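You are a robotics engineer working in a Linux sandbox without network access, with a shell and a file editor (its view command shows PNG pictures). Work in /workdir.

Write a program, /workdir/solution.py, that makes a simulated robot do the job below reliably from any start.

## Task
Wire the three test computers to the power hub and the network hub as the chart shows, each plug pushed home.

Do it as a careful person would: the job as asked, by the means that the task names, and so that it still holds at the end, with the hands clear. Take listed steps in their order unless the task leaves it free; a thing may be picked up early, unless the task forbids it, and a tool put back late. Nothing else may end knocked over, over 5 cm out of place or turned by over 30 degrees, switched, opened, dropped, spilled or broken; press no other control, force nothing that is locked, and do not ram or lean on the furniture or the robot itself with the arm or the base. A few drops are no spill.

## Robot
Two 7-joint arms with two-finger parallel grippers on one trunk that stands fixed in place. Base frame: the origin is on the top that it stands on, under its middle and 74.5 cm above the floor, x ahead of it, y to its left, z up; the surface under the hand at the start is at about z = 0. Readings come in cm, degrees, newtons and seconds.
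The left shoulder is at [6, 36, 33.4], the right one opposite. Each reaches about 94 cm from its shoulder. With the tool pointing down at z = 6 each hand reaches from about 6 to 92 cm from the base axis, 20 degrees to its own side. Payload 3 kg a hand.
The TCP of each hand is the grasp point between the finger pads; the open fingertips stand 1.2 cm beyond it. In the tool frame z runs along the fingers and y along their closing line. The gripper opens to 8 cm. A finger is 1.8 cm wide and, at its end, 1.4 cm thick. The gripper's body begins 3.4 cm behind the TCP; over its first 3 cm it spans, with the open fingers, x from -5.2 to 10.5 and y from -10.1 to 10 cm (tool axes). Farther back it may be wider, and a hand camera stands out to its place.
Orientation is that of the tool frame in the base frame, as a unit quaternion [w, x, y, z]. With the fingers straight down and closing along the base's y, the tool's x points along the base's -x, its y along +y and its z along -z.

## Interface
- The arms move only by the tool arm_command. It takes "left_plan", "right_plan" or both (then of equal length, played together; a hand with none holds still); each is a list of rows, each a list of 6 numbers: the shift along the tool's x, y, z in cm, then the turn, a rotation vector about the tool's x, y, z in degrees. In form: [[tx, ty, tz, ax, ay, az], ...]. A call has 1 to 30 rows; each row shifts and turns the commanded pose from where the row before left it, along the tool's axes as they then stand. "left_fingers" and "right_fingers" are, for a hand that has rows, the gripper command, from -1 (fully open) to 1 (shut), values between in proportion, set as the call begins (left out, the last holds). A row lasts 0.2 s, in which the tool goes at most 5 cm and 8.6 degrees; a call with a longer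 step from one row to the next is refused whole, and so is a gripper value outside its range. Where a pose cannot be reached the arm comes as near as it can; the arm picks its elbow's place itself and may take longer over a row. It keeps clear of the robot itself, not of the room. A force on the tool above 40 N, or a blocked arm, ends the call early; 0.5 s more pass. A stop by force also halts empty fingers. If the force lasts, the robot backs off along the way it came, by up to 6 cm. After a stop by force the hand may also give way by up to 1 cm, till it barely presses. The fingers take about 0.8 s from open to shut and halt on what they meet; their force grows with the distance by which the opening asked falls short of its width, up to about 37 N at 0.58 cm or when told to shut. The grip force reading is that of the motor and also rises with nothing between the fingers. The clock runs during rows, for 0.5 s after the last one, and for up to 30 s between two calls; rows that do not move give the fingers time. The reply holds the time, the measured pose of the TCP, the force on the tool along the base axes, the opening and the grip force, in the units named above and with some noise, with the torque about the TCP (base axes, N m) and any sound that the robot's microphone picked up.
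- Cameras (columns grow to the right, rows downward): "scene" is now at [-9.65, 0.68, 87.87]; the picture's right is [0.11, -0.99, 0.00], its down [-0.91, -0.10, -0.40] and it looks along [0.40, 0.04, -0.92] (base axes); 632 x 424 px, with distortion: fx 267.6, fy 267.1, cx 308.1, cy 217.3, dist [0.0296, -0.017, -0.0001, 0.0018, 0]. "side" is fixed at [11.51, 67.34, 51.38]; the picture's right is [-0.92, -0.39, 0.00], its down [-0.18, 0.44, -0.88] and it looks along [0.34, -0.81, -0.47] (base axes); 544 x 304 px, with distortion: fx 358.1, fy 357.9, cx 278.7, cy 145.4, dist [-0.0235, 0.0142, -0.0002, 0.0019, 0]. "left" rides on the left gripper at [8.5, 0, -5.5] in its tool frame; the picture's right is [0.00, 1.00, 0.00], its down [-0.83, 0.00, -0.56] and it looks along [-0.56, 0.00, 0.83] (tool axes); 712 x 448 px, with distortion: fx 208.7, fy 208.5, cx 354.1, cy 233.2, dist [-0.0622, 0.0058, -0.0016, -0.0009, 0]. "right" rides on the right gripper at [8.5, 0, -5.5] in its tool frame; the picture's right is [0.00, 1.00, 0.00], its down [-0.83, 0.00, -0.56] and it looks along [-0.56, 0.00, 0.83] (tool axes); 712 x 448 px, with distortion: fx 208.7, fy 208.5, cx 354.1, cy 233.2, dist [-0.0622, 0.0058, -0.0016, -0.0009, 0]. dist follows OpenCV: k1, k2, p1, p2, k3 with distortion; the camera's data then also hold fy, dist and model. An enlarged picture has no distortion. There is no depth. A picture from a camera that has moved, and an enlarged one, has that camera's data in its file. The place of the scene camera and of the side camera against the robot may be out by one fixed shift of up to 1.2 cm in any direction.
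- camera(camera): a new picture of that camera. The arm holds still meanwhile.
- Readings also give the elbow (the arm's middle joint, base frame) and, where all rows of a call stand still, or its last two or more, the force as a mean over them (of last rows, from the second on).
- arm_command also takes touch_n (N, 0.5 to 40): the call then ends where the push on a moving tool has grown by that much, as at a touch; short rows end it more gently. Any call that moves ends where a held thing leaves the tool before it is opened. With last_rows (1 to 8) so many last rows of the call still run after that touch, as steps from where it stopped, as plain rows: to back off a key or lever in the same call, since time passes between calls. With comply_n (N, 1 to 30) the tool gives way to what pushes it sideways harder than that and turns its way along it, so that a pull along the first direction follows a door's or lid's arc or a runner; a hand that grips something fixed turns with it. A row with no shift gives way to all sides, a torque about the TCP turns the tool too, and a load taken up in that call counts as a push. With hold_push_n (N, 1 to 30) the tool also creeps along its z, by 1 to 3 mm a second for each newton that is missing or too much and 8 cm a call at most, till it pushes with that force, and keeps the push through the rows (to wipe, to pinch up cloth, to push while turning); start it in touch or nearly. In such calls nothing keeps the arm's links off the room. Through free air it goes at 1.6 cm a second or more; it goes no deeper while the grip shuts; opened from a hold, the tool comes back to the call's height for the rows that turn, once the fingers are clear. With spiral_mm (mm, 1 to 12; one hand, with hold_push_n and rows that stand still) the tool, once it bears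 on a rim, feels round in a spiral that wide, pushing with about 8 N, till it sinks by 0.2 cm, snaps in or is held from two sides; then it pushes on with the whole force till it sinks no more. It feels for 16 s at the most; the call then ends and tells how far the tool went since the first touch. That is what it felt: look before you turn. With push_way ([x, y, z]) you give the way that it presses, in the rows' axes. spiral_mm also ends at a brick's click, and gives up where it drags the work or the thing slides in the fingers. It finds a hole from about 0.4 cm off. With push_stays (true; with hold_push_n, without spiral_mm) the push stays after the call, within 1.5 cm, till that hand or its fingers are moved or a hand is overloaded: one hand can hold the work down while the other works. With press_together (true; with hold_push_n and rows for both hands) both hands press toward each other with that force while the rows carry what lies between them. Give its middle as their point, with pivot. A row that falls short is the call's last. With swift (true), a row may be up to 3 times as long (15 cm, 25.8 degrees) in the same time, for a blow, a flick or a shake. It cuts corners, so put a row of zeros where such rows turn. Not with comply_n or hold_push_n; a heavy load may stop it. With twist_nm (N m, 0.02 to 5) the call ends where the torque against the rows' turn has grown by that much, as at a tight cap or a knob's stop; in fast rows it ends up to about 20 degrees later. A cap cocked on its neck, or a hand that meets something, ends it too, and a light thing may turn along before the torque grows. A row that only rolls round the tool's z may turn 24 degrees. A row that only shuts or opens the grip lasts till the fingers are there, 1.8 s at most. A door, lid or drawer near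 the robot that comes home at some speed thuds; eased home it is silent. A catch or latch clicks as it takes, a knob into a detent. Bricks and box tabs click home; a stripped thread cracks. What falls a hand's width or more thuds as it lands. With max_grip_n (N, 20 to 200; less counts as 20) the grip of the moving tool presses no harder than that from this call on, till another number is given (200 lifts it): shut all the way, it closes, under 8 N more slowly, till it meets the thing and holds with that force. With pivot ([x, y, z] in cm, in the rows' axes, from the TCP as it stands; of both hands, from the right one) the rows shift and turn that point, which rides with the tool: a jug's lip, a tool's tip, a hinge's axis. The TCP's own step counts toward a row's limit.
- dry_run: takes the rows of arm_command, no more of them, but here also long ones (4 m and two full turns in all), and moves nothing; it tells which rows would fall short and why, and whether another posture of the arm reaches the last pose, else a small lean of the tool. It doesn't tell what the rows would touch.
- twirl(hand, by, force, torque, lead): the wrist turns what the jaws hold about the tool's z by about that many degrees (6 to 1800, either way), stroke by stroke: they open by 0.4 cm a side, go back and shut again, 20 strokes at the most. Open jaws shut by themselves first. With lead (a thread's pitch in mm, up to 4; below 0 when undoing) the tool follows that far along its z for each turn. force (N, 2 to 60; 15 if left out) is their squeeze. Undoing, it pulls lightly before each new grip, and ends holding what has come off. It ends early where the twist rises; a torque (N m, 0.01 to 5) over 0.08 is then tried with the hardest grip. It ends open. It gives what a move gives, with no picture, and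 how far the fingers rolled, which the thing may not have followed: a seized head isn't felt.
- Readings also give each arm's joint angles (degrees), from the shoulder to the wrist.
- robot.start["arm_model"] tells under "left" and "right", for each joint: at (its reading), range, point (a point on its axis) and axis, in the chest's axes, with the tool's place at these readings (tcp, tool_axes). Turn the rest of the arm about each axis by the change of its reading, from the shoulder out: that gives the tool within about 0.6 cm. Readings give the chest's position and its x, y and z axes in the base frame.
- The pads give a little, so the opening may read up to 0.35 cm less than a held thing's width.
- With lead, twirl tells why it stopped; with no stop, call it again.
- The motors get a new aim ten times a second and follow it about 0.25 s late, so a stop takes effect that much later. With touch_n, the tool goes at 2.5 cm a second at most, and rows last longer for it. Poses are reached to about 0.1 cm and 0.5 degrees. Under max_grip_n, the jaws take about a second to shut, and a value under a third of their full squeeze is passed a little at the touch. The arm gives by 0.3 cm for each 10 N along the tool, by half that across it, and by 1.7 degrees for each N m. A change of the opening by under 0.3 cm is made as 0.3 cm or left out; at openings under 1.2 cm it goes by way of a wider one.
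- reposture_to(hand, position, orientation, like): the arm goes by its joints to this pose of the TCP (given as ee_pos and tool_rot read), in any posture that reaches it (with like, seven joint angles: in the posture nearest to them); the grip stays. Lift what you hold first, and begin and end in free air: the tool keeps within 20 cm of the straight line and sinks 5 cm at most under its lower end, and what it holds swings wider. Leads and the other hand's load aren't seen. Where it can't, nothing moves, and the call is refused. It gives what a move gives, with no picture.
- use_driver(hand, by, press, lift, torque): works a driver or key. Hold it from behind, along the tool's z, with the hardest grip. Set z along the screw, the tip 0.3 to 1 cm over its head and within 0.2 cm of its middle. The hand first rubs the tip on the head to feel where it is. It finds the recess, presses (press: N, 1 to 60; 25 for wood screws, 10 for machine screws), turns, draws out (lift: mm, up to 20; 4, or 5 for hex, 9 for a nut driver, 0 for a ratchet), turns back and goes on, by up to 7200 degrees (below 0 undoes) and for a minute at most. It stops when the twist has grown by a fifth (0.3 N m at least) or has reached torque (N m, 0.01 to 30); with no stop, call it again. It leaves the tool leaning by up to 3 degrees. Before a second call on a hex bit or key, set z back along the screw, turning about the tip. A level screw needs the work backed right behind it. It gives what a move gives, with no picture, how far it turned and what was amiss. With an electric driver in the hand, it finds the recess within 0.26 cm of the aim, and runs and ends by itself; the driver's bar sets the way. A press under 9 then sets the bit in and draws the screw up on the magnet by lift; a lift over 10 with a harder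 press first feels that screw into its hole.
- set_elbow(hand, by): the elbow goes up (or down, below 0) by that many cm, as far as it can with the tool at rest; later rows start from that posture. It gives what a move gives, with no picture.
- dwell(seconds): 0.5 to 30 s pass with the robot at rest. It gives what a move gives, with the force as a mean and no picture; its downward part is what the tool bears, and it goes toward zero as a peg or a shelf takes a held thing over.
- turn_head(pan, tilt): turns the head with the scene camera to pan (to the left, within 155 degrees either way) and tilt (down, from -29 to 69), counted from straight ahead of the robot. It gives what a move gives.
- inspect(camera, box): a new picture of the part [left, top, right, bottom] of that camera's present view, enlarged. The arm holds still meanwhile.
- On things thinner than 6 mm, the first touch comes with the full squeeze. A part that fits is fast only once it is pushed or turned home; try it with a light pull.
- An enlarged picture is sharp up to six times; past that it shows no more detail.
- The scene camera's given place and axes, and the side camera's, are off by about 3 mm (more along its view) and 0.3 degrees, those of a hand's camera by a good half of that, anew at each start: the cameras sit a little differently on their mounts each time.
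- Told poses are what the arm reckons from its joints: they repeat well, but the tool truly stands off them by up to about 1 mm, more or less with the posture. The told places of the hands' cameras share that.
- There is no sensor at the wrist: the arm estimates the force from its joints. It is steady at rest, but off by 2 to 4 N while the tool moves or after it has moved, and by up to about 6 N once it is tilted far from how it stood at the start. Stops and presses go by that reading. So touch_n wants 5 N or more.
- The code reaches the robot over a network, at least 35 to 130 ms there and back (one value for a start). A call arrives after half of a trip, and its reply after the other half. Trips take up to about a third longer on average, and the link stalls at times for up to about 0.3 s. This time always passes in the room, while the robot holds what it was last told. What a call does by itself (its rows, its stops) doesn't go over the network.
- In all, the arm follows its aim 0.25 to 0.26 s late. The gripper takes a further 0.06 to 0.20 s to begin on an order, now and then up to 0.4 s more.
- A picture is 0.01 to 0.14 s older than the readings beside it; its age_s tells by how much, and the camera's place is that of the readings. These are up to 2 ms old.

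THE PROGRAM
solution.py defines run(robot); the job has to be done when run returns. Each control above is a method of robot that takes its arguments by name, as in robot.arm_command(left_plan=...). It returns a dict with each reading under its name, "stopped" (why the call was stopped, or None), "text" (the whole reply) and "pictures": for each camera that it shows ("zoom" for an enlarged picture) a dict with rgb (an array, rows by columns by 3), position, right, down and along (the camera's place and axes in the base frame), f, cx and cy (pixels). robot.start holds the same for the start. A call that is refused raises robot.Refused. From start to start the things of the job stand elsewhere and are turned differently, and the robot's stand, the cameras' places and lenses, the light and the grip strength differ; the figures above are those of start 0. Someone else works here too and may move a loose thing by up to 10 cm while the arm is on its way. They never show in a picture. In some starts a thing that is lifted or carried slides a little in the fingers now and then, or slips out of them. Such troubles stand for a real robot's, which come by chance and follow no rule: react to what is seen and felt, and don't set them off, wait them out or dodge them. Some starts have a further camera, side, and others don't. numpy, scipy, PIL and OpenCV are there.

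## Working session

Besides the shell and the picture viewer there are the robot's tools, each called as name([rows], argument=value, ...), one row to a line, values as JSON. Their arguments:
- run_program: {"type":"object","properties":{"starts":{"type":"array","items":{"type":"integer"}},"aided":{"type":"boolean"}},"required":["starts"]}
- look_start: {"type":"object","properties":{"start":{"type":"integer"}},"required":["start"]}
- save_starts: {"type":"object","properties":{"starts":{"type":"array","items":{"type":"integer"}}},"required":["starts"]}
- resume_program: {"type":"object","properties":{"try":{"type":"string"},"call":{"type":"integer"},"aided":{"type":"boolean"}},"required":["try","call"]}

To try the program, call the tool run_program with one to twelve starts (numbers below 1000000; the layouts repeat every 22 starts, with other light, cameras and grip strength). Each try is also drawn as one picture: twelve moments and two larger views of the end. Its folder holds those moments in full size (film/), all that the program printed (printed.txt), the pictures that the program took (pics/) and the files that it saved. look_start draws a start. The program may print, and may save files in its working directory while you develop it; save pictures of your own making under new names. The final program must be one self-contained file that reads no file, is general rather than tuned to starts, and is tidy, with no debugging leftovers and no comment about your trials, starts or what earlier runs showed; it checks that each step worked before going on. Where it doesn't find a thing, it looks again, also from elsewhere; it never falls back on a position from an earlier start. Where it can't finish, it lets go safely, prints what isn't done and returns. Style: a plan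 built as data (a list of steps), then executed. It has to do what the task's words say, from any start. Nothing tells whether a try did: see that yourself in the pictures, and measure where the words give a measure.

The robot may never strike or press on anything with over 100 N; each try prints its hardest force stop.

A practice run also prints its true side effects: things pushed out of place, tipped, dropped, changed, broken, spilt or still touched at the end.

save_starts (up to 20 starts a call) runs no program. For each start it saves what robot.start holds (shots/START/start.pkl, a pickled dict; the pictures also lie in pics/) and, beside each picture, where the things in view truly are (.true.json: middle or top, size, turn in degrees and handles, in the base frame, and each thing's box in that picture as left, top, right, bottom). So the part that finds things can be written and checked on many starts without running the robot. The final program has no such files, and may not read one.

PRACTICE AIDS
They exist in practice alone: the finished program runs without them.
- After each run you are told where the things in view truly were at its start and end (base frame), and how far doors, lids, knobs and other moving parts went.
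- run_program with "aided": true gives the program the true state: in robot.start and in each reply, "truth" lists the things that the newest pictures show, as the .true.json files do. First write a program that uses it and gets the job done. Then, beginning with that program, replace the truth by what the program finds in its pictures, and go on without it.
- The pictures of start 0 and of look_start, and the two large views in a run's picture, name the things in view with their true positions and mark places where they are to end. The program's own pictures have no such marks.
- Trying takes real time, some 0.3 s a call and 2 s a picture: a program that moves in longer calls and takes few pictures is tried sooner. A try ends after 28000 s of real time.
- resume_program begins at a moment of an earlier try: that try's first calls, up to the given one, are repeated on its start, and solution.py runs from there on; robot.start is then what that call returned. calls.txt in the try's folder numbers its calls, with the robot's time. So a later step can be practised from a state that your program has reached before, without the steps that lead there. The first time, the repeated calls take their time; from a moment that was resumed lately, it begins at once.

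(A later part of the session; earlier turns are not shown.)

```bash
cd /workdir; cat dev/parts/10_geom.py dev/parts/20_fingers.py dev/parts/45_arm.py dev/parts/70_hand.py
```

```text
"""Wires the three test computers to the power hub and the network hub as the chart shows.

Lengths are in cm, angles in degrees and forces in N, in the base frame unless said otherwise.
"""
import functools
import itertools
from collections import namedtuple

import cv2
import numpy as np
from scipy import ndimage
from scipy.spatial.transform import Rotation

UP = np.array([0.0, 0.0, 1.0])
TOOL_DOWN = np.diag([-1.0, 1.0, -1.0])
CAMERA_PLACE = np.array([8.5, 0.0, -5.5])
CAMERA_AXES = np.array([[0.0, 1.0, 0.0], [-0.8266, 0.0, -0.5628], [-0.5628, 0.0, 0.8266]])


# ------------------------------------------------------------------ geometry

def turn(yaw=0.0, pitch=0.0, roll=0.0):
    """Axes (forward, left, up) of a thing headed at yaw, nose up by pitch, its left side raised by roll."""
    (cy, cp, cr), (sy, sp, sr) = np.cos(np.radians([yaw, pitch, roll])), np.sin(np.radians([yaw, pitch, roll]))
    return (np.array([[cy, -sy, 0], [sy, cy, 0], [0, 0, 1]]) @ np.array([[1, 0, 0], [0, cr, -sr], [0, sr, cr]])
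            @ np.array([[cp, 0, -sp], [0, 1, 0], [sp, 0, cp]]))


class Pose(namedtuple("Pose", "place yaw pitch roll", defaults=[0.0])):
    """A tool that points down with its camera behind; pitch swings the fingers forward, roll to the left."""

    @property
    def axes(self):
        return turn(*self[1:]) @ TOOL_DOWN

    def moved(self, offset):
        return self._replace(place=self.place + offset)

    def at(self, z):
        return self._replace(place=at_height(self.place, z))

    def toward(self, other, share):
        return Pose(*(a + (b - a) * share for a, b in zip(self, other)))


def heading(yaw):
    return np.array([np.cos(np.radians(yaw)), np.sin(np.radians(yaw)), 0.0])


def yaw_of(vector):
    return float(np.degrees(np.arctan2(vector[1], vector[0])))


def wrap(angle):
    return (angle + 180.0) % 360.0 - 180.0


def unit(vectors):
    return vectors / (np.linalg.norm(vectors, axis=-1, keepdims=True) + 1e-12)


def at_height(point, z):
    return np.array([point[0], point[1], z])


def smoothstep(value, low, high):
    return np.clip((value - low) / (high - low), 0.0, 1.0)


# ------------------------------------------------------------------ pictures

def sample(image, uv):
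    """Values of an image at an array of pixel positions."""
    flat = np.asarray(uv, np.float32).reshape(-1, 2)
    padded = np.zeros((-(-len(flat) // 1024) * 1024, 2), np.float32)
    padded[:len(flat)] = flat
    values = cv2.remap(image, padded.reshape(-1, 1024, 2), None, cv2.INTER_LINEAR,
                       borderMode=cv2.BORDER_REPLICATE)
    values = values.reshape(len(padded), *image.shape[2:])[:len(flat)]
    return values.reshape(*np.shape(uv)[:-1], *image.shape[2:])


class View:
    """A picture with the place and the lens of its camera; of a hand camera, also with the tool's pose."""

    def __init__(self, picture, shift=(0.0, 0.0, 0.0)):
        self.rgb = np.asarray(picture["rgb"], np.float32)
        self.axes = np.array([picture["right"], picture["down"], picture["along"]], float)
        self.tool = self.axes.T @ CAMERA_AXES
        self.tcp = np.asarray(picture["position"], float) - self.tool @ CAMERA_PLACE
        self.eye = np.asarray(picture["position"], float) + self.tool @ shift
        self.focal = np.array([picture["f"], picture.get("fy", picture["f"])], float)
        self.centre = np.array([picture["cx"], picture["cy"]], float)
        self.dist = np.asarray(picture.get("dist", np.zeros(5)), float)
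        self.size = np.array(self.rgb.shape[1::-1])

    def project(self, points):
        local = (np.asarray(points, float) - self.eye) @ self.axes.T
        xy = local[..., :2] / np.maximum(local[..., 2:], 1e-3)
        if self.dist.any():
            k1, k2, p1, p2, k3 = self.dist
            x, y = xy[..., 0], xy[..., 1]
            r2 = np.minimum(x * x + y * y, 9.0)
            radial = 1 + r2 * (k1 + r2 * (k2 + r2 * k3))
            xy = np.stack([x * radial + 2 * p1 * x * y + p2 * (r2 + 2 * x * x),
                           y * radial + p1 * (r2 + 2 * y * y) + 2 * p2 * x * y], -1)
        return xy * self.focal + self.centre

    def rays(self, uv):
        """Directions of the pixels of an enlarged picture, which has no distortion."""
        xy = (np.asarray(uv, float) - self.centre) / self.focal
        return unit(xy @ self.axes[:2] + self.axes[2])

    def holds(self, uv, margin=0):
        return ((uv >= margin) & (uv <= self.size - 1 - margin)).all(-1)

    def pixels_per_cm(self, point):
        return self.focal[0] / ((np.asarray(point) - self.eye) @ self.axes[2])

    def grey(self, blur=0.8):
        return cv2.GaussianBlur(self.rgb.mean(-1), (0, 0), blur)


def find_steps(image, uv, normals, reach):
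    """Where along each normal the image rises most steeply: (offset in pixels, steepness)."""
    steps = np.arange(-np.ceil(reach) - 1, np.ceil(reach) + 1.25, 0.5)
    tangents = normals[:, ::-1] * [1, -1]
    lines = uv[:, None] + steps[:, None] * normals[:, None]
    profile = sum(sample(image, lines + k * tangents[:, None]) for k in (-1.5, 0.0, 1.5)) / 3
    slope = profile[:, 2:] - profile[:, :-2]
    nearness = 1 - 0.4 * (steps[2:-2] / (reach + 1)) ** 2
    best = 1 + np.argmax(slope[:, 1:-1] * nearness, 1)
    before, peak, after = (slope[np.arange(len(uv)), best + k] for k in (-1, 0, 1))
    fine = np.clip(0.5 * (before - after) / np.minimum(before - 2 * peak + after, -1e-6), -1, 1)
    return steps[1:-1][best] + 0.5 * fine, peak


Edges = namedtuple("Edges", "view image points normals")


def fit_edges(outline, place, start, spread, reaches, least):
    """Moves a model until its edges lie on those of the pictures.

    outline(params) lists Edges: points in the model's own frame, and picture normals along which
    the image rises there. place(params, points) puts such points into the base frame. spread is
    how far each parameter may be from start, reaches are the search widths (cm) round by round,
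    and least is the faintest step that counts. Returns the parameters and the share of the edge
    points that were found where the model has them.
    """
    params, share = np.array(start, float), 0.0
    for reach in reaches:
        found, total = [], 0
        for view, image, points, normals in outline(params):
            placed = place(params, points)
            uv = view.project(placed)
            inside = view.holds(uv, 3)
            if not inside.any():
                continue
            scale = view.pixels_per_cm(placed.mean(0))
            offset, steep = find_steps(image, uv[inside], normals[inside], max(reach * scale, 2.0))
            keep = steep > least
            normals = normals[inside][keep]
            found.append((view, points[inside][keep], normals, uv[inside][keep] + offset[keep, None] * normals, scale))
            total += inside.sum()
        if sum(len(item[1]) for item in found) < 8:
            return params, 0.0

        def misses(values):
            return np.concatenate([((view.project(place(values, points)) - goal) * normals).sum(1) / scale
                                   for view, points, normals, goal, scale in found])

        tolerance = max(reach / 4, 0.012)
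        for _ in range(5):
            miss = misses(params)
            nudges = np.diag(np.asarray(spread) * 1e-3)
            slope = np.stack([(misses(params + nudge) - miss) / 1e-3 for nudge in nudges], 1)
            weight = 1 / (1 + (miss / tolerance) ** 2) ** 2 / (3 * tolerance) ** 2
            step = np.linalg.solve(slope.T @ (slope * weight[:, None]) + np.eye(len(params)),
                                   -slope.T @ (weight * miss) - (params - start) / spread)
            params = params + step * spread
        share = float((np.abs(misses(params)) < 0.03).sum() / total)
    return params, share


def segment(a, b, count):
    """Points spread along a line, with its direction at each."""
    a, b = np.asarray(a, float), np.asarray(b, float)
    return a + np.linspace(0, 1, count)[:, None] * (b - a), np.tile(unit(b - a), (count, 1))


def picture_normals(view, points, tangents, toward):
    """Picture normals of edges in space, each pointing to the side where `toward` leads."""
    uv = view.project(points)
    normals = unit(view.project(points + 0.01 * tangents) - uv)[:, ::-1] * [1, -1]
    return normals * np.sign(((view.project(points + 0.01 * toward) - uv) * normals).sum(1))[:, None]


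# ------------------------------------------------------------------ the fingers, to calibrate a hand camera

def camera_shift(view, opening):
    """How far a hand camera sits from its told place (tool axes), from a picture of the open fingers."""
    tcp, axes, grey = view.tcp, view.tool, np.sqrt(view.grey())
    seams = []
    for side in (-1, 1):
        rear, top = side * (opening / 2 + 0.95), side * (opening / 2 + 0.807)
        for a, b in (([0.87, rear, -0.4], [0.87, rear, 0.85]), ([0.8, top, -0.51], [-0.7, top, -0.51])):
            points, tangents = segment(a, b, 20)
            normals = picture_normals(view, tcp + points @ axes.T, tangents @ axes.T, side * axes[:, 1])
            seams.append(Edges(view, grey, points, normals))

    def place(shift, points):
        return tcp + (points - shift) @ axes.T

    points, normals = (np.concatenate([getattr(s, part) for s in seams]) for part in ("points", "normals"))
    tries = np.array(list(itertools.product(np.arange(-0.56, 0.6, 0.08), repeat=3)))
    uv = view.project(place(tries[:, None], points))
    rise = sample(grey, uv + 2.5 * normals) - sample(grey, uv - 2.5 * normals)
    start = tries[np.argmax(np.clip(rise, -1, 1.5).sum(1))]
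    shift, share = fit_edges(lambda _: seams, place, start, [1, 1, 1], (0.12, 0.06, 0.04), 0.08)
    return shift if share > 0.7 else None



# ------------------------------------------------------------------ the arms

WRIST, FLANGE = 8.8, 20.7


def steps_between(poses, stride, degrees):
    """The poses on straight lines through given ones, at most a stride and so many degrees apart."""
    points = []
    for last, pose in zip(poses, poses[1:]):
        turning = np.linalg.norm(np.subtract(pose[1:], last[1:]))
        count = int(np.ceil(max(np.linalg.norm(pose.place - last.place) / stride, turning / degrees, 1e-6)))
        points += [last.toward(pose, k / count) for k in range(1, count + 1)]
    return points


class Arm:
    """A model of an arm, which foretells how its joints go: each step is the least that moves the tool as told."""

    MARGINS = np.array([6.0, 6.0, 6.0, 3.5, 8.0, 8.0, 8.0])

    def __init__(self, start, name):
        model, chest = start["arm_model"][name], np.array(start["chest axes"], float)
        self.side = 1.0 if name == "left" else -1.0
        self.points = start["chest position"] + np.array(model["point"]) @ chest
        self.hinges, self.tool = unit(np.array(model["axis"]) @ chest), (np.array(model["tool_axes"]) @ chest).T
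        self.tcp, self.shoulder = start["chest position"] + np.array(model["tcp"]) @ chest, self.points[1]
        self.at, self.range = np.array(model["at"]), np.array(model["range"]).T

    def frames(self, joints):
        """The tool's place and axes, and a point on each joint's axis with its direction."""
        turns = Rotation.from_rotvec(self.hinges * (joints - self.at)[:, None], degrees=True).as_matrix()
        axes, origin, points, hinges = np.eye(3), np.zeros(3), [], []
        for point, hinge, spin in zip(self.points, self.hinges, turns):
            points.append(origin + axes @ point)
            hinges.append(axes @ hinge)
            axes = axes @ spin
            origin = points[-1] - axes @ point
        return origin + axes @ self.tcp, axes @ self.tool, np.array(points), np.array(hinges)

    def follow(self, joints, poses):
        """The joint angles, step by step, along straight lines through poses."""
        course = [np.asarray(joints, float)]
        for pose in steps_between(poses, 2.0, 4.0) + [poses[-1]]:
            tcp, axes, points, hinges = self.frames(course[-1])
            effect = np.vstack([np.cross(hinges, tcp - points).T / 100, hinges.T])
            miss = np.append((pose.place - tcp) / 100, np.cross(axes.T, pose.axes.T).sum(0) / 2)
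            course.append(course[-1] + np.degrees(effect.T @ np.linalg.solve(effect @ effect.T + 1e-5 * np.eye(6), miss)))
        return np.array(course)

    def within_range(self, course):
        """Whether a course keeps off the stops and the stretched elbow, and has no sudden swing."""
        low, high = np.minimum(self.range[0] + self.MARGINS, course[0]), np.maximum(self.range[1] - self.MARGINS, course[0])
        return bool(((course >= low) & (course <= high)).all() and course[:, 3].min() > 55
                    and np.abs(np.diff(course, axis=0)).max() < 25)

    def may_reach(self, pose):
        """A quick test that rules out what is plainly too near, too far or turned too far."""
        flange = pose.place - FLANGE * pose.axes[:, 2] - self.shoulder
        span = np.linalg.norm(flange - WRIST * unit(at_height(flange, 0.0)))
        return 22.5 < span < 70 and -205 < self.side * (pose.yaw - yaw_of(flange)) < 115

    def upright(self, pose, joints):
        """Joint angles like the given ones, but with the elbow over the line from the shoulder to the hand."""
        bearing = yaw_of(pose.place - FLANGE * pose.axes[:, 2] - self.shoulder)
        return [-self.side * bearing, joints[1], 0.0, joints[3], 0.0, joints[5], self.side * (pose.yaw - bearing)]


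# ------------------------------------------------------------------ the hands

STILL = [0.0] * 6


class Hand:
    """One hand: keeps the pose it was last told, moves it along straight lines and takes its pictures.

    rig is where the rig stands by this hand's own reckoning, shift how far its camera sits from its told place.
    """

    def __init__(self, robot, name, sounds):
        self.robot, self.name, self.arm = robot, name, Arm(robot.start, name)
        self.lens = robot.start["pictures"][name]
        self.rig, self.shift, self.sounds = None, np.zeros(3), sounds
        self.aim = Pose(None, 0.0, 0.0)
        self.read(robot.start)
        self.take_measured()

    def read(self, reply):
        w, x, y, z = reply[f"{self.name}_tool_rot"]
        self.tcp = np.array(reply[f"{self.name}_ee_pos"], float)
        self.axes = Rotation.from_quat([x, y, z, w]).as_matrix()
        self.opening = float(reply[f"{self.name}_grip_width"])
        self.joints = np.array(reply[f"{self.name}_joint angles"], float)
        self.stopped = reply.get("stopped")
        self.listen(reply)

    def listen(self, reply):
        self.sounds += [sound for sound in str(reply.get("heard")).split(", ") if sound in ("snap", "pop")]

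    def take_measured(self):
        """Takes the measured pose for the one last told."""
        yaw, roll, pitch = Rotation.from_matrix(self.axes @ TOOL_DOWN).as_euler("ZXY", degrees=True)
        self.aim, self.aim_axes = Pose(self.tcp, self.aim.yaw + wrap(yaw - self.aim.yaw), -pitch, roll), self.axes

    def command(self, rows, opening=None, **options):
        if opening is not None:
            options[f"{self.name}_fingers"] = float(np.clip(1 - opening / 4, -1, 1))
        self.read(self.robot.arm_command(**{f"{self.name}_plan": rows}, **options))

    def rows_to(self, points):
        rows, place, axes = [], self.aim.place, self.aim_axes
        for point in points:
            spin = Rotation.from_matrix(axes.T @ point.axes).as_rotvec(degrees=True)
            spin *= min(1.0, 8.4 / (np.linalg.norm(spin) + 1e-9))
            rows.append([float(v) for v in (*(axes.T @ (point.place - place)), *spin)])
            place, axes = point.place, axes @ Rotation.from_rotvec(spin, degrees=True).as_matrix()
        return rows, axes

    def move(self, *poses, stride=4.0, rest=0, opening=None, loaded=False, **options):
        """Goes through poses in straight lines and tells whether it got to the last.

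        A loaded hand gives way, so its measured pose says nothing about the one it was told.
        """
        points = steps_between([self.aim, *poses], stride, 6.5)
        for first in range(0, len(points), 27):
            part, start = points[first:first + 27], self.aim
            rows, axes = self.rows_to(part)
            self.command(rows + [STILL] * (rest if part[-1] is points[-1] else 0), opening, **options)
            self.aim, self.aim_axes = part[-1], axes
            if self.stopped:
                self.take_measured()
                if "on the row's line" in self.stopped and np.allclose(start[1:], part[-1][1:]) and len(poses) == 1:
                    way = unit(part[-1].place - start.place)
                    self.aim, self.aim_axes = start.moved(((self.tcp - start.place) @ way) * way), axes
                return False
        off = np.linalg.norm(self.tcp - self.aim.place)
        skew = np.degrees(Rotation.from_matrix(self.axes.T @ self.aim_axes).magnitude())
        if not loaded and (off > (0.09 if rest else 0.4) or skew > (0.7 if rest else 2.0)):
            self.take_measured()
        return loaded or (off < 0.8 and skew < 4.0)

    def shift_by(self, offset, **options):
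        return self.move(self.aim.moved(offset), **options)

    def rise_to(self, z, **options):
        return self.aim.place[2] >= z or self.move(self.aim.at(z), **options)

    def swing_to(self, pose):
        """Goes by the joints to a pose in free air, with the elbow over the line from the shoulder to the hand."""
        x, y, z, w = map(float, Rotation.from_matrix(pose.axes).as_quat())
        try:
            self.read(self.robot.reposture_to(hand=self.name, position=pose.place.tolist(), orientation=[w, x, y, z],
                                              like=list(map(float, self.arm.upright(pose, self.joints)))))
        except self.robot.Refused:
            return self.move(pose)
        self.aim = pose
        self.take_measured()
        return not self.stopped

    def park(self):
        """Goes up out of the other arm's way."""
        self.swing_to(Pose(self.arm.shoulder + [40.0, 0.0, 40.0], 0.0, 30.0))

    def set_fingers(self, opening):
        self.command([STILL] * 4, opening)

    def look(self, point, zoom):
        """A picture of the hand's camera, enlarged round a point."""
        right, down, along = CAMERA_AXES @ self.axes.T
        whole = View({**self.lens, "position": self.tcp + self.axes @ CAMERA_PLACE,
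                      "right": right, "down": down, "along": along}, self.shift)
        half = whole.size / zoom / 2
        middle = np.clip(whole.project(point), half, whole.size - half)
        box = [int(round(v)) for v in (*(middle - half), *(middle + half))]
        reply = self.robot.inspect(camera=self.name, box=box)
        self.listen(reply)
        return View(reply["pictures"]["zoom"], self.shift)


def camera_pose(eye, yaw, pitch):
    """The hand's pose that puts its camera at a place."""
    pose = Pose(eye, yaw, pitch)
    return pose.moved(-pose.axes @ CAMERA_PLACE)
```

```bash
cd /workdir; cat dev/parts/40_leads.py dev/parts/55_grip.py
```

```text
# ------------------------------------------------------------------ the leads on the bench

Shape = namedtuple("Shape", "width height tip")
SHAPES = {"flat": Shape(1.55, 0.9, 0.9), "round": Shape(1.08, 1.08, 0.92), "patch": Shape(1.4, 1.2, 1.3)}
BODY, RELIEF, CABLE, CABLE_LENGTH = 2.6, 1.0, 0.39, 32.0
TAIL = BODY / 2 + RELIEF


def grown(image, pixels):
    size = 2 * int(round(pixels)) + 1
    return cv2.dilate(image, cv2.getStructuringElement(cv2.MORPH_ELLIPSE, (size, size)))


def lead_maps(shade, fringe):
    """How much of each pixel is a lead of each colour, from its colour as a share of the bare bench's.

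    A shadow keeps the bench's tint, while black plastic lacks its blue.
    """
    red, green, blue = np.moveaxis(shade, -1, 0)
    warmth = (red - blue) / np.clip(shade.mean(-1), 0.6, 1.0)
    warm = smoothstep(warmth, 0.55, 1.2) * smoothstep(blue, 1.2, 1.0)
    golden = smoothstep((green - blue) / np.maximum(red - blue, 0.1), 0.3, 0.5)
    dark = smoothstep(3 * (red - blue) + 1 - blue, 0.45, 0.85) * smoothstep(blue, 0.95, 0.8)
    return {"red": warm * (1 - golden), "yellow": warm * golden, "blue": smoothstep(-warmth, 0.2, 0.5),
            "black": dark * (1 - grown(warm, fringe))}


class Bench:
    """The bench from above, from pictures taken at one place.

    maps tells where each colour of lead lies; likely is half filled in where a lead may be hidden.
    """

    HEIGHT = 0.5

    def __init__(self, views, rig, middle, half, step=0.1):
        self.eye, self.rig, self.step = views[0].eye, rig, step
        self.axes = turn(rig[3])
        self.corner = at_height(middle, self.HEIGHT) + self.axes @ [half[0], half[1], 0.0]
        shape = tuple(int(2 * side / step) for side in half)
        self.rgb, self.seen = np.zeros((*shape, 3), np.float32), np.zeros(shape, bool)
        local = in_rig(rig, self.places(*np.mgrid[:shape[0], :shape[1]]))
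        open_bench = (local[..., 0] < -1.0) | (np.abs(local[..., 1]) > RIG_HALF + 4)
        for view in views:
            rgb, seen = flatten(view, self.corner, -self.axes[:, 0], -self.axes[:, 1], shape, step)
            seen &= open_bench
            fresh = seen & ~self.seen
            self.rgb[fresh] = (rgb / self.bare_colour(rgb, seen))[fresh]
            self.seen |= seen
        self.rgb[~self.seen] = 1.0
        self.maps = lead_maps(cv2.GaussianBlur(self.rgb, (0, 0), 0.06 / step), 0.2 / step)
        self.likely = {colour: np.maximum(share, 0.5 * np.maximum(grown(self.others(colour), 0.2 / step), ~self.seen))
                       for colour, share in self.maps.items()}

    def plugs(self):
        return [plug for colour in self.maps for plug in find_plugs(self, colour, 10)]

    def others(self, colour):
        return np.clip(sum(share for name, share in self.maps.items() if name != colour), 0, 1)

    def bare_colour(self, rgb, seen):
        """The colour that the bare bench would have at each pixel."""
        tint = np.log(rgb[..., 2] + 4) - np.log(rgb[..., 0] + 4)
        bare = seen & (np.abs(tint - np.median(tint[seen])) < 0.12)
        colour = np.median(rgb[bare], 0)
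        for width, darkest in ((5.0, 0.5), (2.0, 0.8)):
            weight = (bare & (rgb[..., 1] > darkest * colour[..., 1])).astype(np.float32)
            sums = np.dstack([rgb * weight[..., None] + 1e-3 * colour, weight + 1e-3]).astype(np.float32)
            for _ in range(2):
                sums = cv2.blur(sums, (int(2.4 * width / self.step),) * 2)
            colour = sums[..., :3] / sums[..., 3:]
        return colour

    def places(self, rows, columns):
        return self.corner - self.step * (rows[..., None] * self.axes[:, 0] + columns[..., None] * self.axes[:, 1])

    def pixels(self, xy):
        return ((self.corner[:2] - xy) @ self.axes[:2, :2] / self.step)[..., ::-1]

    def at(self, image, xy):
        return sample(image, self.pixels(xy))

    def stroke(self, line, width):
        """A map that is 1 along a line and 0 elsewhere."""
        corners = np.round(self.pixels(line)).astype(np.int32)
        return cv2.polylines(np.zeros(self.seen.shape, np.float32), [corners], False, 1.0, round(width / self.step))

    def apparent(self, point):
        """Where on the map a point above the bench shows."""
        return (self.eye + (point - self.eye) * (self.eye[2] - self.HEIGHT) / (self.eye[2] - point[2]))[:2]


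class Plug:
    """A plug as it lies: the middle of its body, its heading, and its cable from the relief on."""

    def __init__(self, colour, xy, yaw, score=1.0, width=0.0, socket=None):
        self.colour, self.xy, self.yaw, self.score, self.width, self.socket = colour, xy, yaw, score, width, socket
        self.kind = socket.kind if socket else "patch" if colour != "black" else "flat" if width > 1.33 else "round"
        self.cable = np.zeros((0, 2))
        self.partner = None

    @property
    def tail(self):
        return self.xy - TAIL * heading(self.yaw)[:2]


def patch_of(xs, ys):
    return np.array([(x, y) for x in xs for y in ys], float)


def spun(points, yaws):
    """Points given along and across a heading, turned to each of several headings."""
    cos, sin = np.cos(np.radians(yaws))[..., None], np.sin(np.radians(yaws))[..., None]
    return np.stack([cos * points[:, 0] - sin * points[:, 1], sin * points[:, 0] + cos * points[:, 1]], -1)


def plug_match(bench, colour, xy, yaws):
    """How well a plug fits at each place and heading: a body and a cable, with bare bench round them."""
    own, likely = bench.maps[colour], bench.likely[colour]
    round_it = np.maximum(own, np.float32(0.4) * ~bench.seen)
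    body = patch_of(np.linspace(-1.15, 1.15, 7), np.linspace(-0.4, 0.4, 3))
    zones = [(likely, body, 1.0), (own, body, 0.3),
             (likely, patch_of(np.linspace(-3.3, -1.5, 6), [0.0]), 0.45),
             (own, patch_of([-1.75, -2.1, -2.5], [-0.75, -0.55, 0.55, 0.75]), -0.45),
             (own, patch_of(np.linspace(-1.0, 1.0, 4), [-1.25, -0.95, 0.95, 1.25]), -0.35),
             (round_it, patch_of([2.7, 3.1, 3.5], np.linspace(-0.6, 0.6, 5)), -0.6),
             (own, patch_of([1.6, 2.0], [-0.5, 0.5]), -0.1)]
    return sum(weight * bench.at(image, xy[:, None, None] + spun(zone, yaws)).mean(-1)
               for image, zone, weight in zones) - 0.75


def plug_width(bench, colour, xy, yaw):
    """The width of a plug's body, less what its sides add in a slanting view."""
    grid = patch_of(np.linspace(-0.9, 0.9, 7), np.arange(-1.3, 1.31, 0.05))
    filled = np.percentile(bench.at(bench.likely[colour], xy + spun(grid, np.array(yaw))).reshape(7, -1), 30, axis=0)
    runs, _ = ndimage.label(filled > 0.55)
    slant = abs((xy - bench.eye[:2]) @ heading(yaw + 90)[:2]) / bench.eye[2]
    return 0.05 * (runs == max(runs[len(runs) // 2], 1)).sum() - 0.75 * slant


def find_plugs(bench, colour, most):
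    """Likely plugs of a colour, best first."""
    thick = cv2.blur(bench.maps[colour], (int(0.8 / bench.step),) * 2)
    stride = int(round(0.2 / bench.step))
    rows, columns = np.nonzero(thick[::stride, ::stride] > 0.68)
    if not len(rows):
        return []
    keep = np.argsort(-thick[rows * stride, columns * stride], kind="stable")[:6000]
    xy, yaws = bench.places(rows[keep] * stride, columns[keep] * stride)[:, :2], np.arange(-180.0, 180.0, 7.5)
    match = plug_match(bench, colour, xy, yaws)
    plugs = []
    while len(plugs) < most and match.max() > 0.3:
        spot, way = np.unravel_index(np.argmax(match), match.shape)
        near, turns = xy[spot] + patch_of(*[np.linspace(-0.3, 0.3, 9)] * 2), yaws[way] + np.linspace(-9, 9, 9)
        fine = plug_match(bench, colour, near, turns)
        weight = np.exp((fine - fine.max()) / 0.015)
        place, yaw = weight.sum(1) @ near / weight.sum(), float(wrap(weight.sum(0) @ turns / weight.sum()))
        plugs.append(Plug(colour, place, yaw, float(fine.max()), plug_width(bench, colour, place, yaw)))
        along, across = ((xy - place) @ turn(yaw)[:2, :2]).T
        match[(np.abs(along) < 2.2) & (np.abs(across) < 0.8)] = -1
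    return plugs


def follow_cable(bench, ridge, plug, length, goals=()):
    """Follows the cable from a plug, keeping many smooth courses alive.

    Returns the likeliest course, and for each of the goals that one arrives at, (cost, course).
    """
    stride, bends = 0.5, np.arange(-24.0, 24.1, 3.0)
    starts = patch_of(np.linspace(-0.2, 0.2, 5), np.arange(-12.0, 12.1, 3.0))
    courses = (plug.tail + starts[:, :1] * heading(plug.yaw + 90)[:2])[:, None]
    way, bend, cost = plug.yaw + 180 + starts[:, 1], np.zeros(len(starts)), 0.002 * starts[:, 1] ** 2
    arrivals = {}
    for step in range(1, int(length / stride) + 1):
        ways = way[:, None] + bends
        ends = courses[:, -1:] + spun(np.array([[stride, 0.0]]), ways)[..., 0, :]
        costs = (cost[:, None] + 1 - bench.at(ridge, ends)
                 + 0.1 * (bends / 15) ** 2 + 0.06 * ((bends - bend[:, None]) / 6) ** 2).ravel()
        ways, ends = ways.ravel(), ends.reshape(-1, 2)
        order = np.argsort(costs)
        cells = (np.column_stack([ends / 0.12, wrap(ways) / 5]).round() @ [1e7, 1e3, 1.0])[order]
        order = order[np.sort(np.unique(cells, return_index=True)[1])]
        blocks = (ends[order] // 1.5) @ [1e3, 1.0]
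        grouped = np.argsort(blocks, kind="stable")
        rank = np.arange(len(order)) - np.searchsorted(blocks[grouped], blocks[grouped])
        order = order[np.sort(grouped[rank < 50])][:600]
        courses = np.concatenate([courses[order // len(bends)], ends[order, None]], 1)
        way, bend, cost = ways[order], bends[order % len(bends)], costs[order]
        for goal in goals if step * stride > CABLE_LENGTH - 7 else ():
            total = (cost / step * CABLE_LENGTH / stride + ((step * stride - CABLE_LENGTH) / 1.5) ** 2
                     + ((courses[:, -1] - goal.tail) ** 2).sum(1) / 0.5 ** 2 + (wrap(way - goal.yaw) / 20) ** 2)
            if total.min() < arrivals.get(goal, (np.inf,))[0]:
                arrivals[goal] = (float(total.min()), courses[np.argmin(total)])
    return courses[0], arrivals


def ridge_of(bench, colour):
    return np.clip(1.15 * cv2.GaussianBlur(bench.likely[colour], (0, 0), 0.12 / bench.step), 0, 1)


def seated_plug(bench, socket, colour):
    """The plug in a socket, as it shows on a map."""
    tail = bench.apparent(on_rig(bench.rig, [-BODY - RELIEF, socket.y, 0.0]))
    return Plug(colour, tail + TAIL * heading(bench.rig[3])[:2], bench.rig[3], socket=socket)


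def pair_worth(a, b, cost):
    """How strongly two plugs belong to one lead: by their looks, the cable between them and its folded shape."""
    worth = sum(20 * (min(plug.score, 0.9) - 0.45) - 12 * max(0.8 - plug.width, 0) * (not plug.socket)
                for plug in (a, b)) - 0.5 * min(cost, 22)
    if a.colour == "black":
        worth -= 5 * (a.kind == b.kind)
        if not (a.socket or b.socket):
            worth -= 0.4 * np.clip(np.linalg.norm(a.xy - b.xy) - 5.5, 0, 5)
    return worth


def find_leads(bench, colour, count, anchors, taken):
    """Up to count leads of a colour that have a loose end, each as a pair of plugs.

    anchors are the sockets that hold one end of such a lead, taken are all sockets that hold a plug.
    """
    seated = [seated_plug(bench, socket, colour) for socket in taken]
    plugs = [plug for plug in find_plugs(bench, colour, 2 * count + 4)
             if plug.score > 0.45 and all(np.linalg.norm(plug.xy - other.xy) > 1.5 for other in seated)]
    plugs += [plug for plug in seated if plug.socket in anchors]
    ridge, links = ridge_of(bench, colour), {}
    for plug in plugs:
        plug.cable, arrivals = follow_cable(bench, ridge, plug, CABLE_LENGTH + 3, [p for p in plugs if p is not plug])
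        for other, (cost, course) in arrivals.items():
            if cost < links.get((plug, other), (np.inf,))[0]:
                links[plug, other], links[other, plug] = (cost, course), (cost, course[::-1])
    pairs = {(a, b): pair_worth(a, b, links.get((a, b), (np.inf,))[0])
             for a, b in itertools.combinations(plugs, 2) if not a.socket}
    pairs = {pair: worth for pair, worth in pairs.items() if worth > 0}
    choices = [leads for size in range(count + 1) for leads in itertools.combinations(pairs, size)
               if len({plug for pair in leads for plug in pair}) == 2 * size
               and sum(not b.socket for _, b in leads) <= count - len(anchors)]
    leads = max(choices, key=lambda leads: sum(pairs[pair] for pair in leads))
    for a, b in leads:
        a.partner, b.partner = b, a
        if links.get((a, b), (np.inf,))[0] < 22:
            a.cable, b.cable = links[a, b][1], links[b, a][1]
    return list(leads)


def refine_plug(bench, plug):
    """A plug found again on a closer map, or None if it no longer lies there."""
    near, turns = plug.xy + patch_of(*[np.linspace(-0.9, 0.9, 19)] * 2), plug.yaw + np.linspace(-20, 20, 17)
    match = plug_match(bench, plug.colour, near, turns)
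    if match.max() < 0.35:
        return None
    weight = np.exp((match - match.max()) / 0.02)
    xy, yaw = weight.sum(1) @ near / weight.sum(), float(wrap(weight.sum(0) @ turns / weight.sum()))
    close = Plug(plug.colour, xy, yaw, float(match.max()), plug_width(bench, plug.colour, xy, yaw))
    ridge = ridge_of(bench, plug.colour) * (0.6 + 0.4 * bench.stroke(plug.cable + xy - plug.xy, 1.8))
    close.cable, close.partner = follow_cable(bench, ridge, close, 14.0)[0], plug.partner
    return close


def still_there(bench, plug, grasp):
    """Whether a fresh map has the lead where the fingers are about to take it."""
    at = int(round(2 * (grasp.behind - TAIL)))
    body = plug.xy + np.outer(np.linspace(-3, 1, 9), heading(plug.yaw)[:2])
    line = plug.cable[max(at - 3, 0):at + 4] if at > 0 else body
    return bench.at(grown(bench.maps[plug.colour], 0.3 / bench.step), line).mean() > 0.6


# ------------------------------------------------------------------ how a plug sits in the fingers

Section = namedtuple("Section", "x half_width half_height corner")
SECTIONS = {"patch": (Section(2.54, 0.58, 0.41, 0.03), Section(1.38, 0.72, 0.58, 0.28), Section(-1.02, 0.69, 0.63, 0.29)),
            "flat": (Section(2.18, 0.6, 0.22, 0.03), Section(1.36, 0.8, 0.45, 0.24), Section(-1.12, 0.77, 0.44, 0.37)),
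            "round": (Section(2.22, 0.26, 0.26, 0.26), Section(1.31, 0.57, 0.54, 0.26), Section(-1.0, 0.52, 0.57, 0.26))}
SIGHT = 37.0


def section_edge(section, angles):
    """Points on the edge of a cross-section of a plug, at angles from its top, and the edge's direction there."""
    half = np.array([section.half_width, section.half_height])
    ways = half * np.stack([np.sin(np.radians(angles)), np.cos(np.radians(angles))], 1)
    points = 1.5 * ways
    for _ in range(8):
        out = points - np.clip(points, section.corner - half, half - section.corner)
        points = points - unit(ways) * (np.linalg.norm(out, axis=1, keepdims=True) - section.corner)
    return np.insert(points, 0, section.x, 1), np.cross(np.insert(unit(out), 0, 0.0, 1), [1.0, 0.0, 0.0])


def held_outline(kind):
    """The edges of a held plug that the hand's camera sees: 6 points on its tip, 10 on its brow and 12 on its heel."""
    angles = np.linspace(-36, 36, 6), np.linspace(-46, 46, 10), np.outer([1, -1], np.linspace(80, 145, 6)).ravel()
    return [np.concatenate(part) for part in zip(*map(section_edge, SECTIONS[kind], angles))]


def edge_match(view, uv, ways, blur):
    """How clearly a picture of the hand has edges that run through pixels in given directions, from 0 to 1."""
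    sigma = blur * view.pixels_per_cm(view.tcp)
    down, right = np.gradient(cv2.GaussianBlur(np.sqrt(view.rgb), (0, 0), sigma) * sigma, axis=(0, 1))
    slopes = np.dstack([(a * b).mean(-1) for a, b in ((right, right), (right, down), (down, down))])
    (x, y), (xx, xy, yy) = np.moveaxis(ways, -1, 0), np.moveaxis(sample(slopes.astype(np.float32), uv), -1, 0)
    across = np.sqrt(np.abs(y * y * xx - 2 * x * y * xy + x * x * yy))
    along = np.sqrt(np.abs(x * x * xx + 2 * x * y * xy + y * y * yy))
    step = np.maximum(across - along, 0) * view.holds(uv)
    return step / (step + 0.15)


def outline_match(views, kind, middles, axes, blur):
    """How well each point of a plug's outline shows in all of some like pictures, for many poses of the plug."""
    points, tangents = held_outline(kind)
    uv, on = (views[0].project(middles[:, None] + p @ np.swapaxes(axes, -1, -2)) for p in (points, points + 0.01 * tangents))
    match = np.min([edge_match(view, uv, unit(on - uv), blur) for view in views], 0)
    match[uv[:, 2, 1] < uv[:, 10, 1] + 3, :6] = 0.35
    return match


def grips_near(grip, far, across, pitches):
    """Grips that differ from one along the camera's line of sight, across it, and in pitch."""
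    far, across, pitch = block(far, across, pitches).T
    middle = (grip[0] + 1j * grip[1]) * np.exp(1j * np.radians(pitch))
    middle += (far + 1j * across) * np.exp(1j * np.radians(grip[2] + pitch - SIGHT))
    return np.stack([middle.real, middle.imag, grip[2] + pitch], 1)


def measure_grip(views, kind, planned):
    """How a plug sits in the fingers, from pictures with different backgrounds; the planned grip if that is near."""
    grip, hand = planned, views[0].tool @ TOOL_DOWN
    for blur, *ranges in ((0.03, np.arange(-1.2, 1.21, 0.3), np.arange(-1.3, 1.7, 0.04), np.arange(-24, 45, 1.2)),
                          (0.02, np.arange(-0.8, 0.81, 0.1), np.arange(-0.2, 0.21, 0.02), np.arange(-8, 8.1, 0.66)),
                          (0.015, np.arange(-0.2, 0.21, 0.05), np.arange(-0.04, 0.041, 0.01), np.arange(-2, 2.1, 0.33))):
        grips = grips_near(grip, *ranges)
        axes = hand @ Rotation.from_euler("y", grips[:, 2:], degrees=True).as_matrix()
        middles = views[0].tcp + axes[..., 0] * grips[:, :1] + axes[..., 2] * grips[:, 1:2]
        match = outline_match(views, kind, middles, axes, blur).mean(1)
        best = np.argmax(match - 0.02 * np.log1p(((grips - planned) / [0.15, 0.15, 3.0]) ** 2).sum(1))
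        grip = grips[best]
    return planned if match[best] < 0.45 or (np.abs(grip - planned) < [0.3, 0.16, 2.8]).all() else grip


def sits_home(view, rig, socket):
    """Whether a picture from behind shows the body of a plug right against a socket."""
    outs, sides, _ = block(np.arange(-0.1, 1.6, 0.03), np.linspace(-0.06, 0.06, 5), [0.0]).T
    middles = on_rig(rig, np.stack([-BODY / 2 - outs, socket.y + sides, 0 * outs], 1))
    match = outline_match([view], socket.kind, middles, turn(rig[3]), 0.02)[:, 6:].mean(1)
    return match.max() > 0.42 and outs[np.argmax(match)] < 0.25
```

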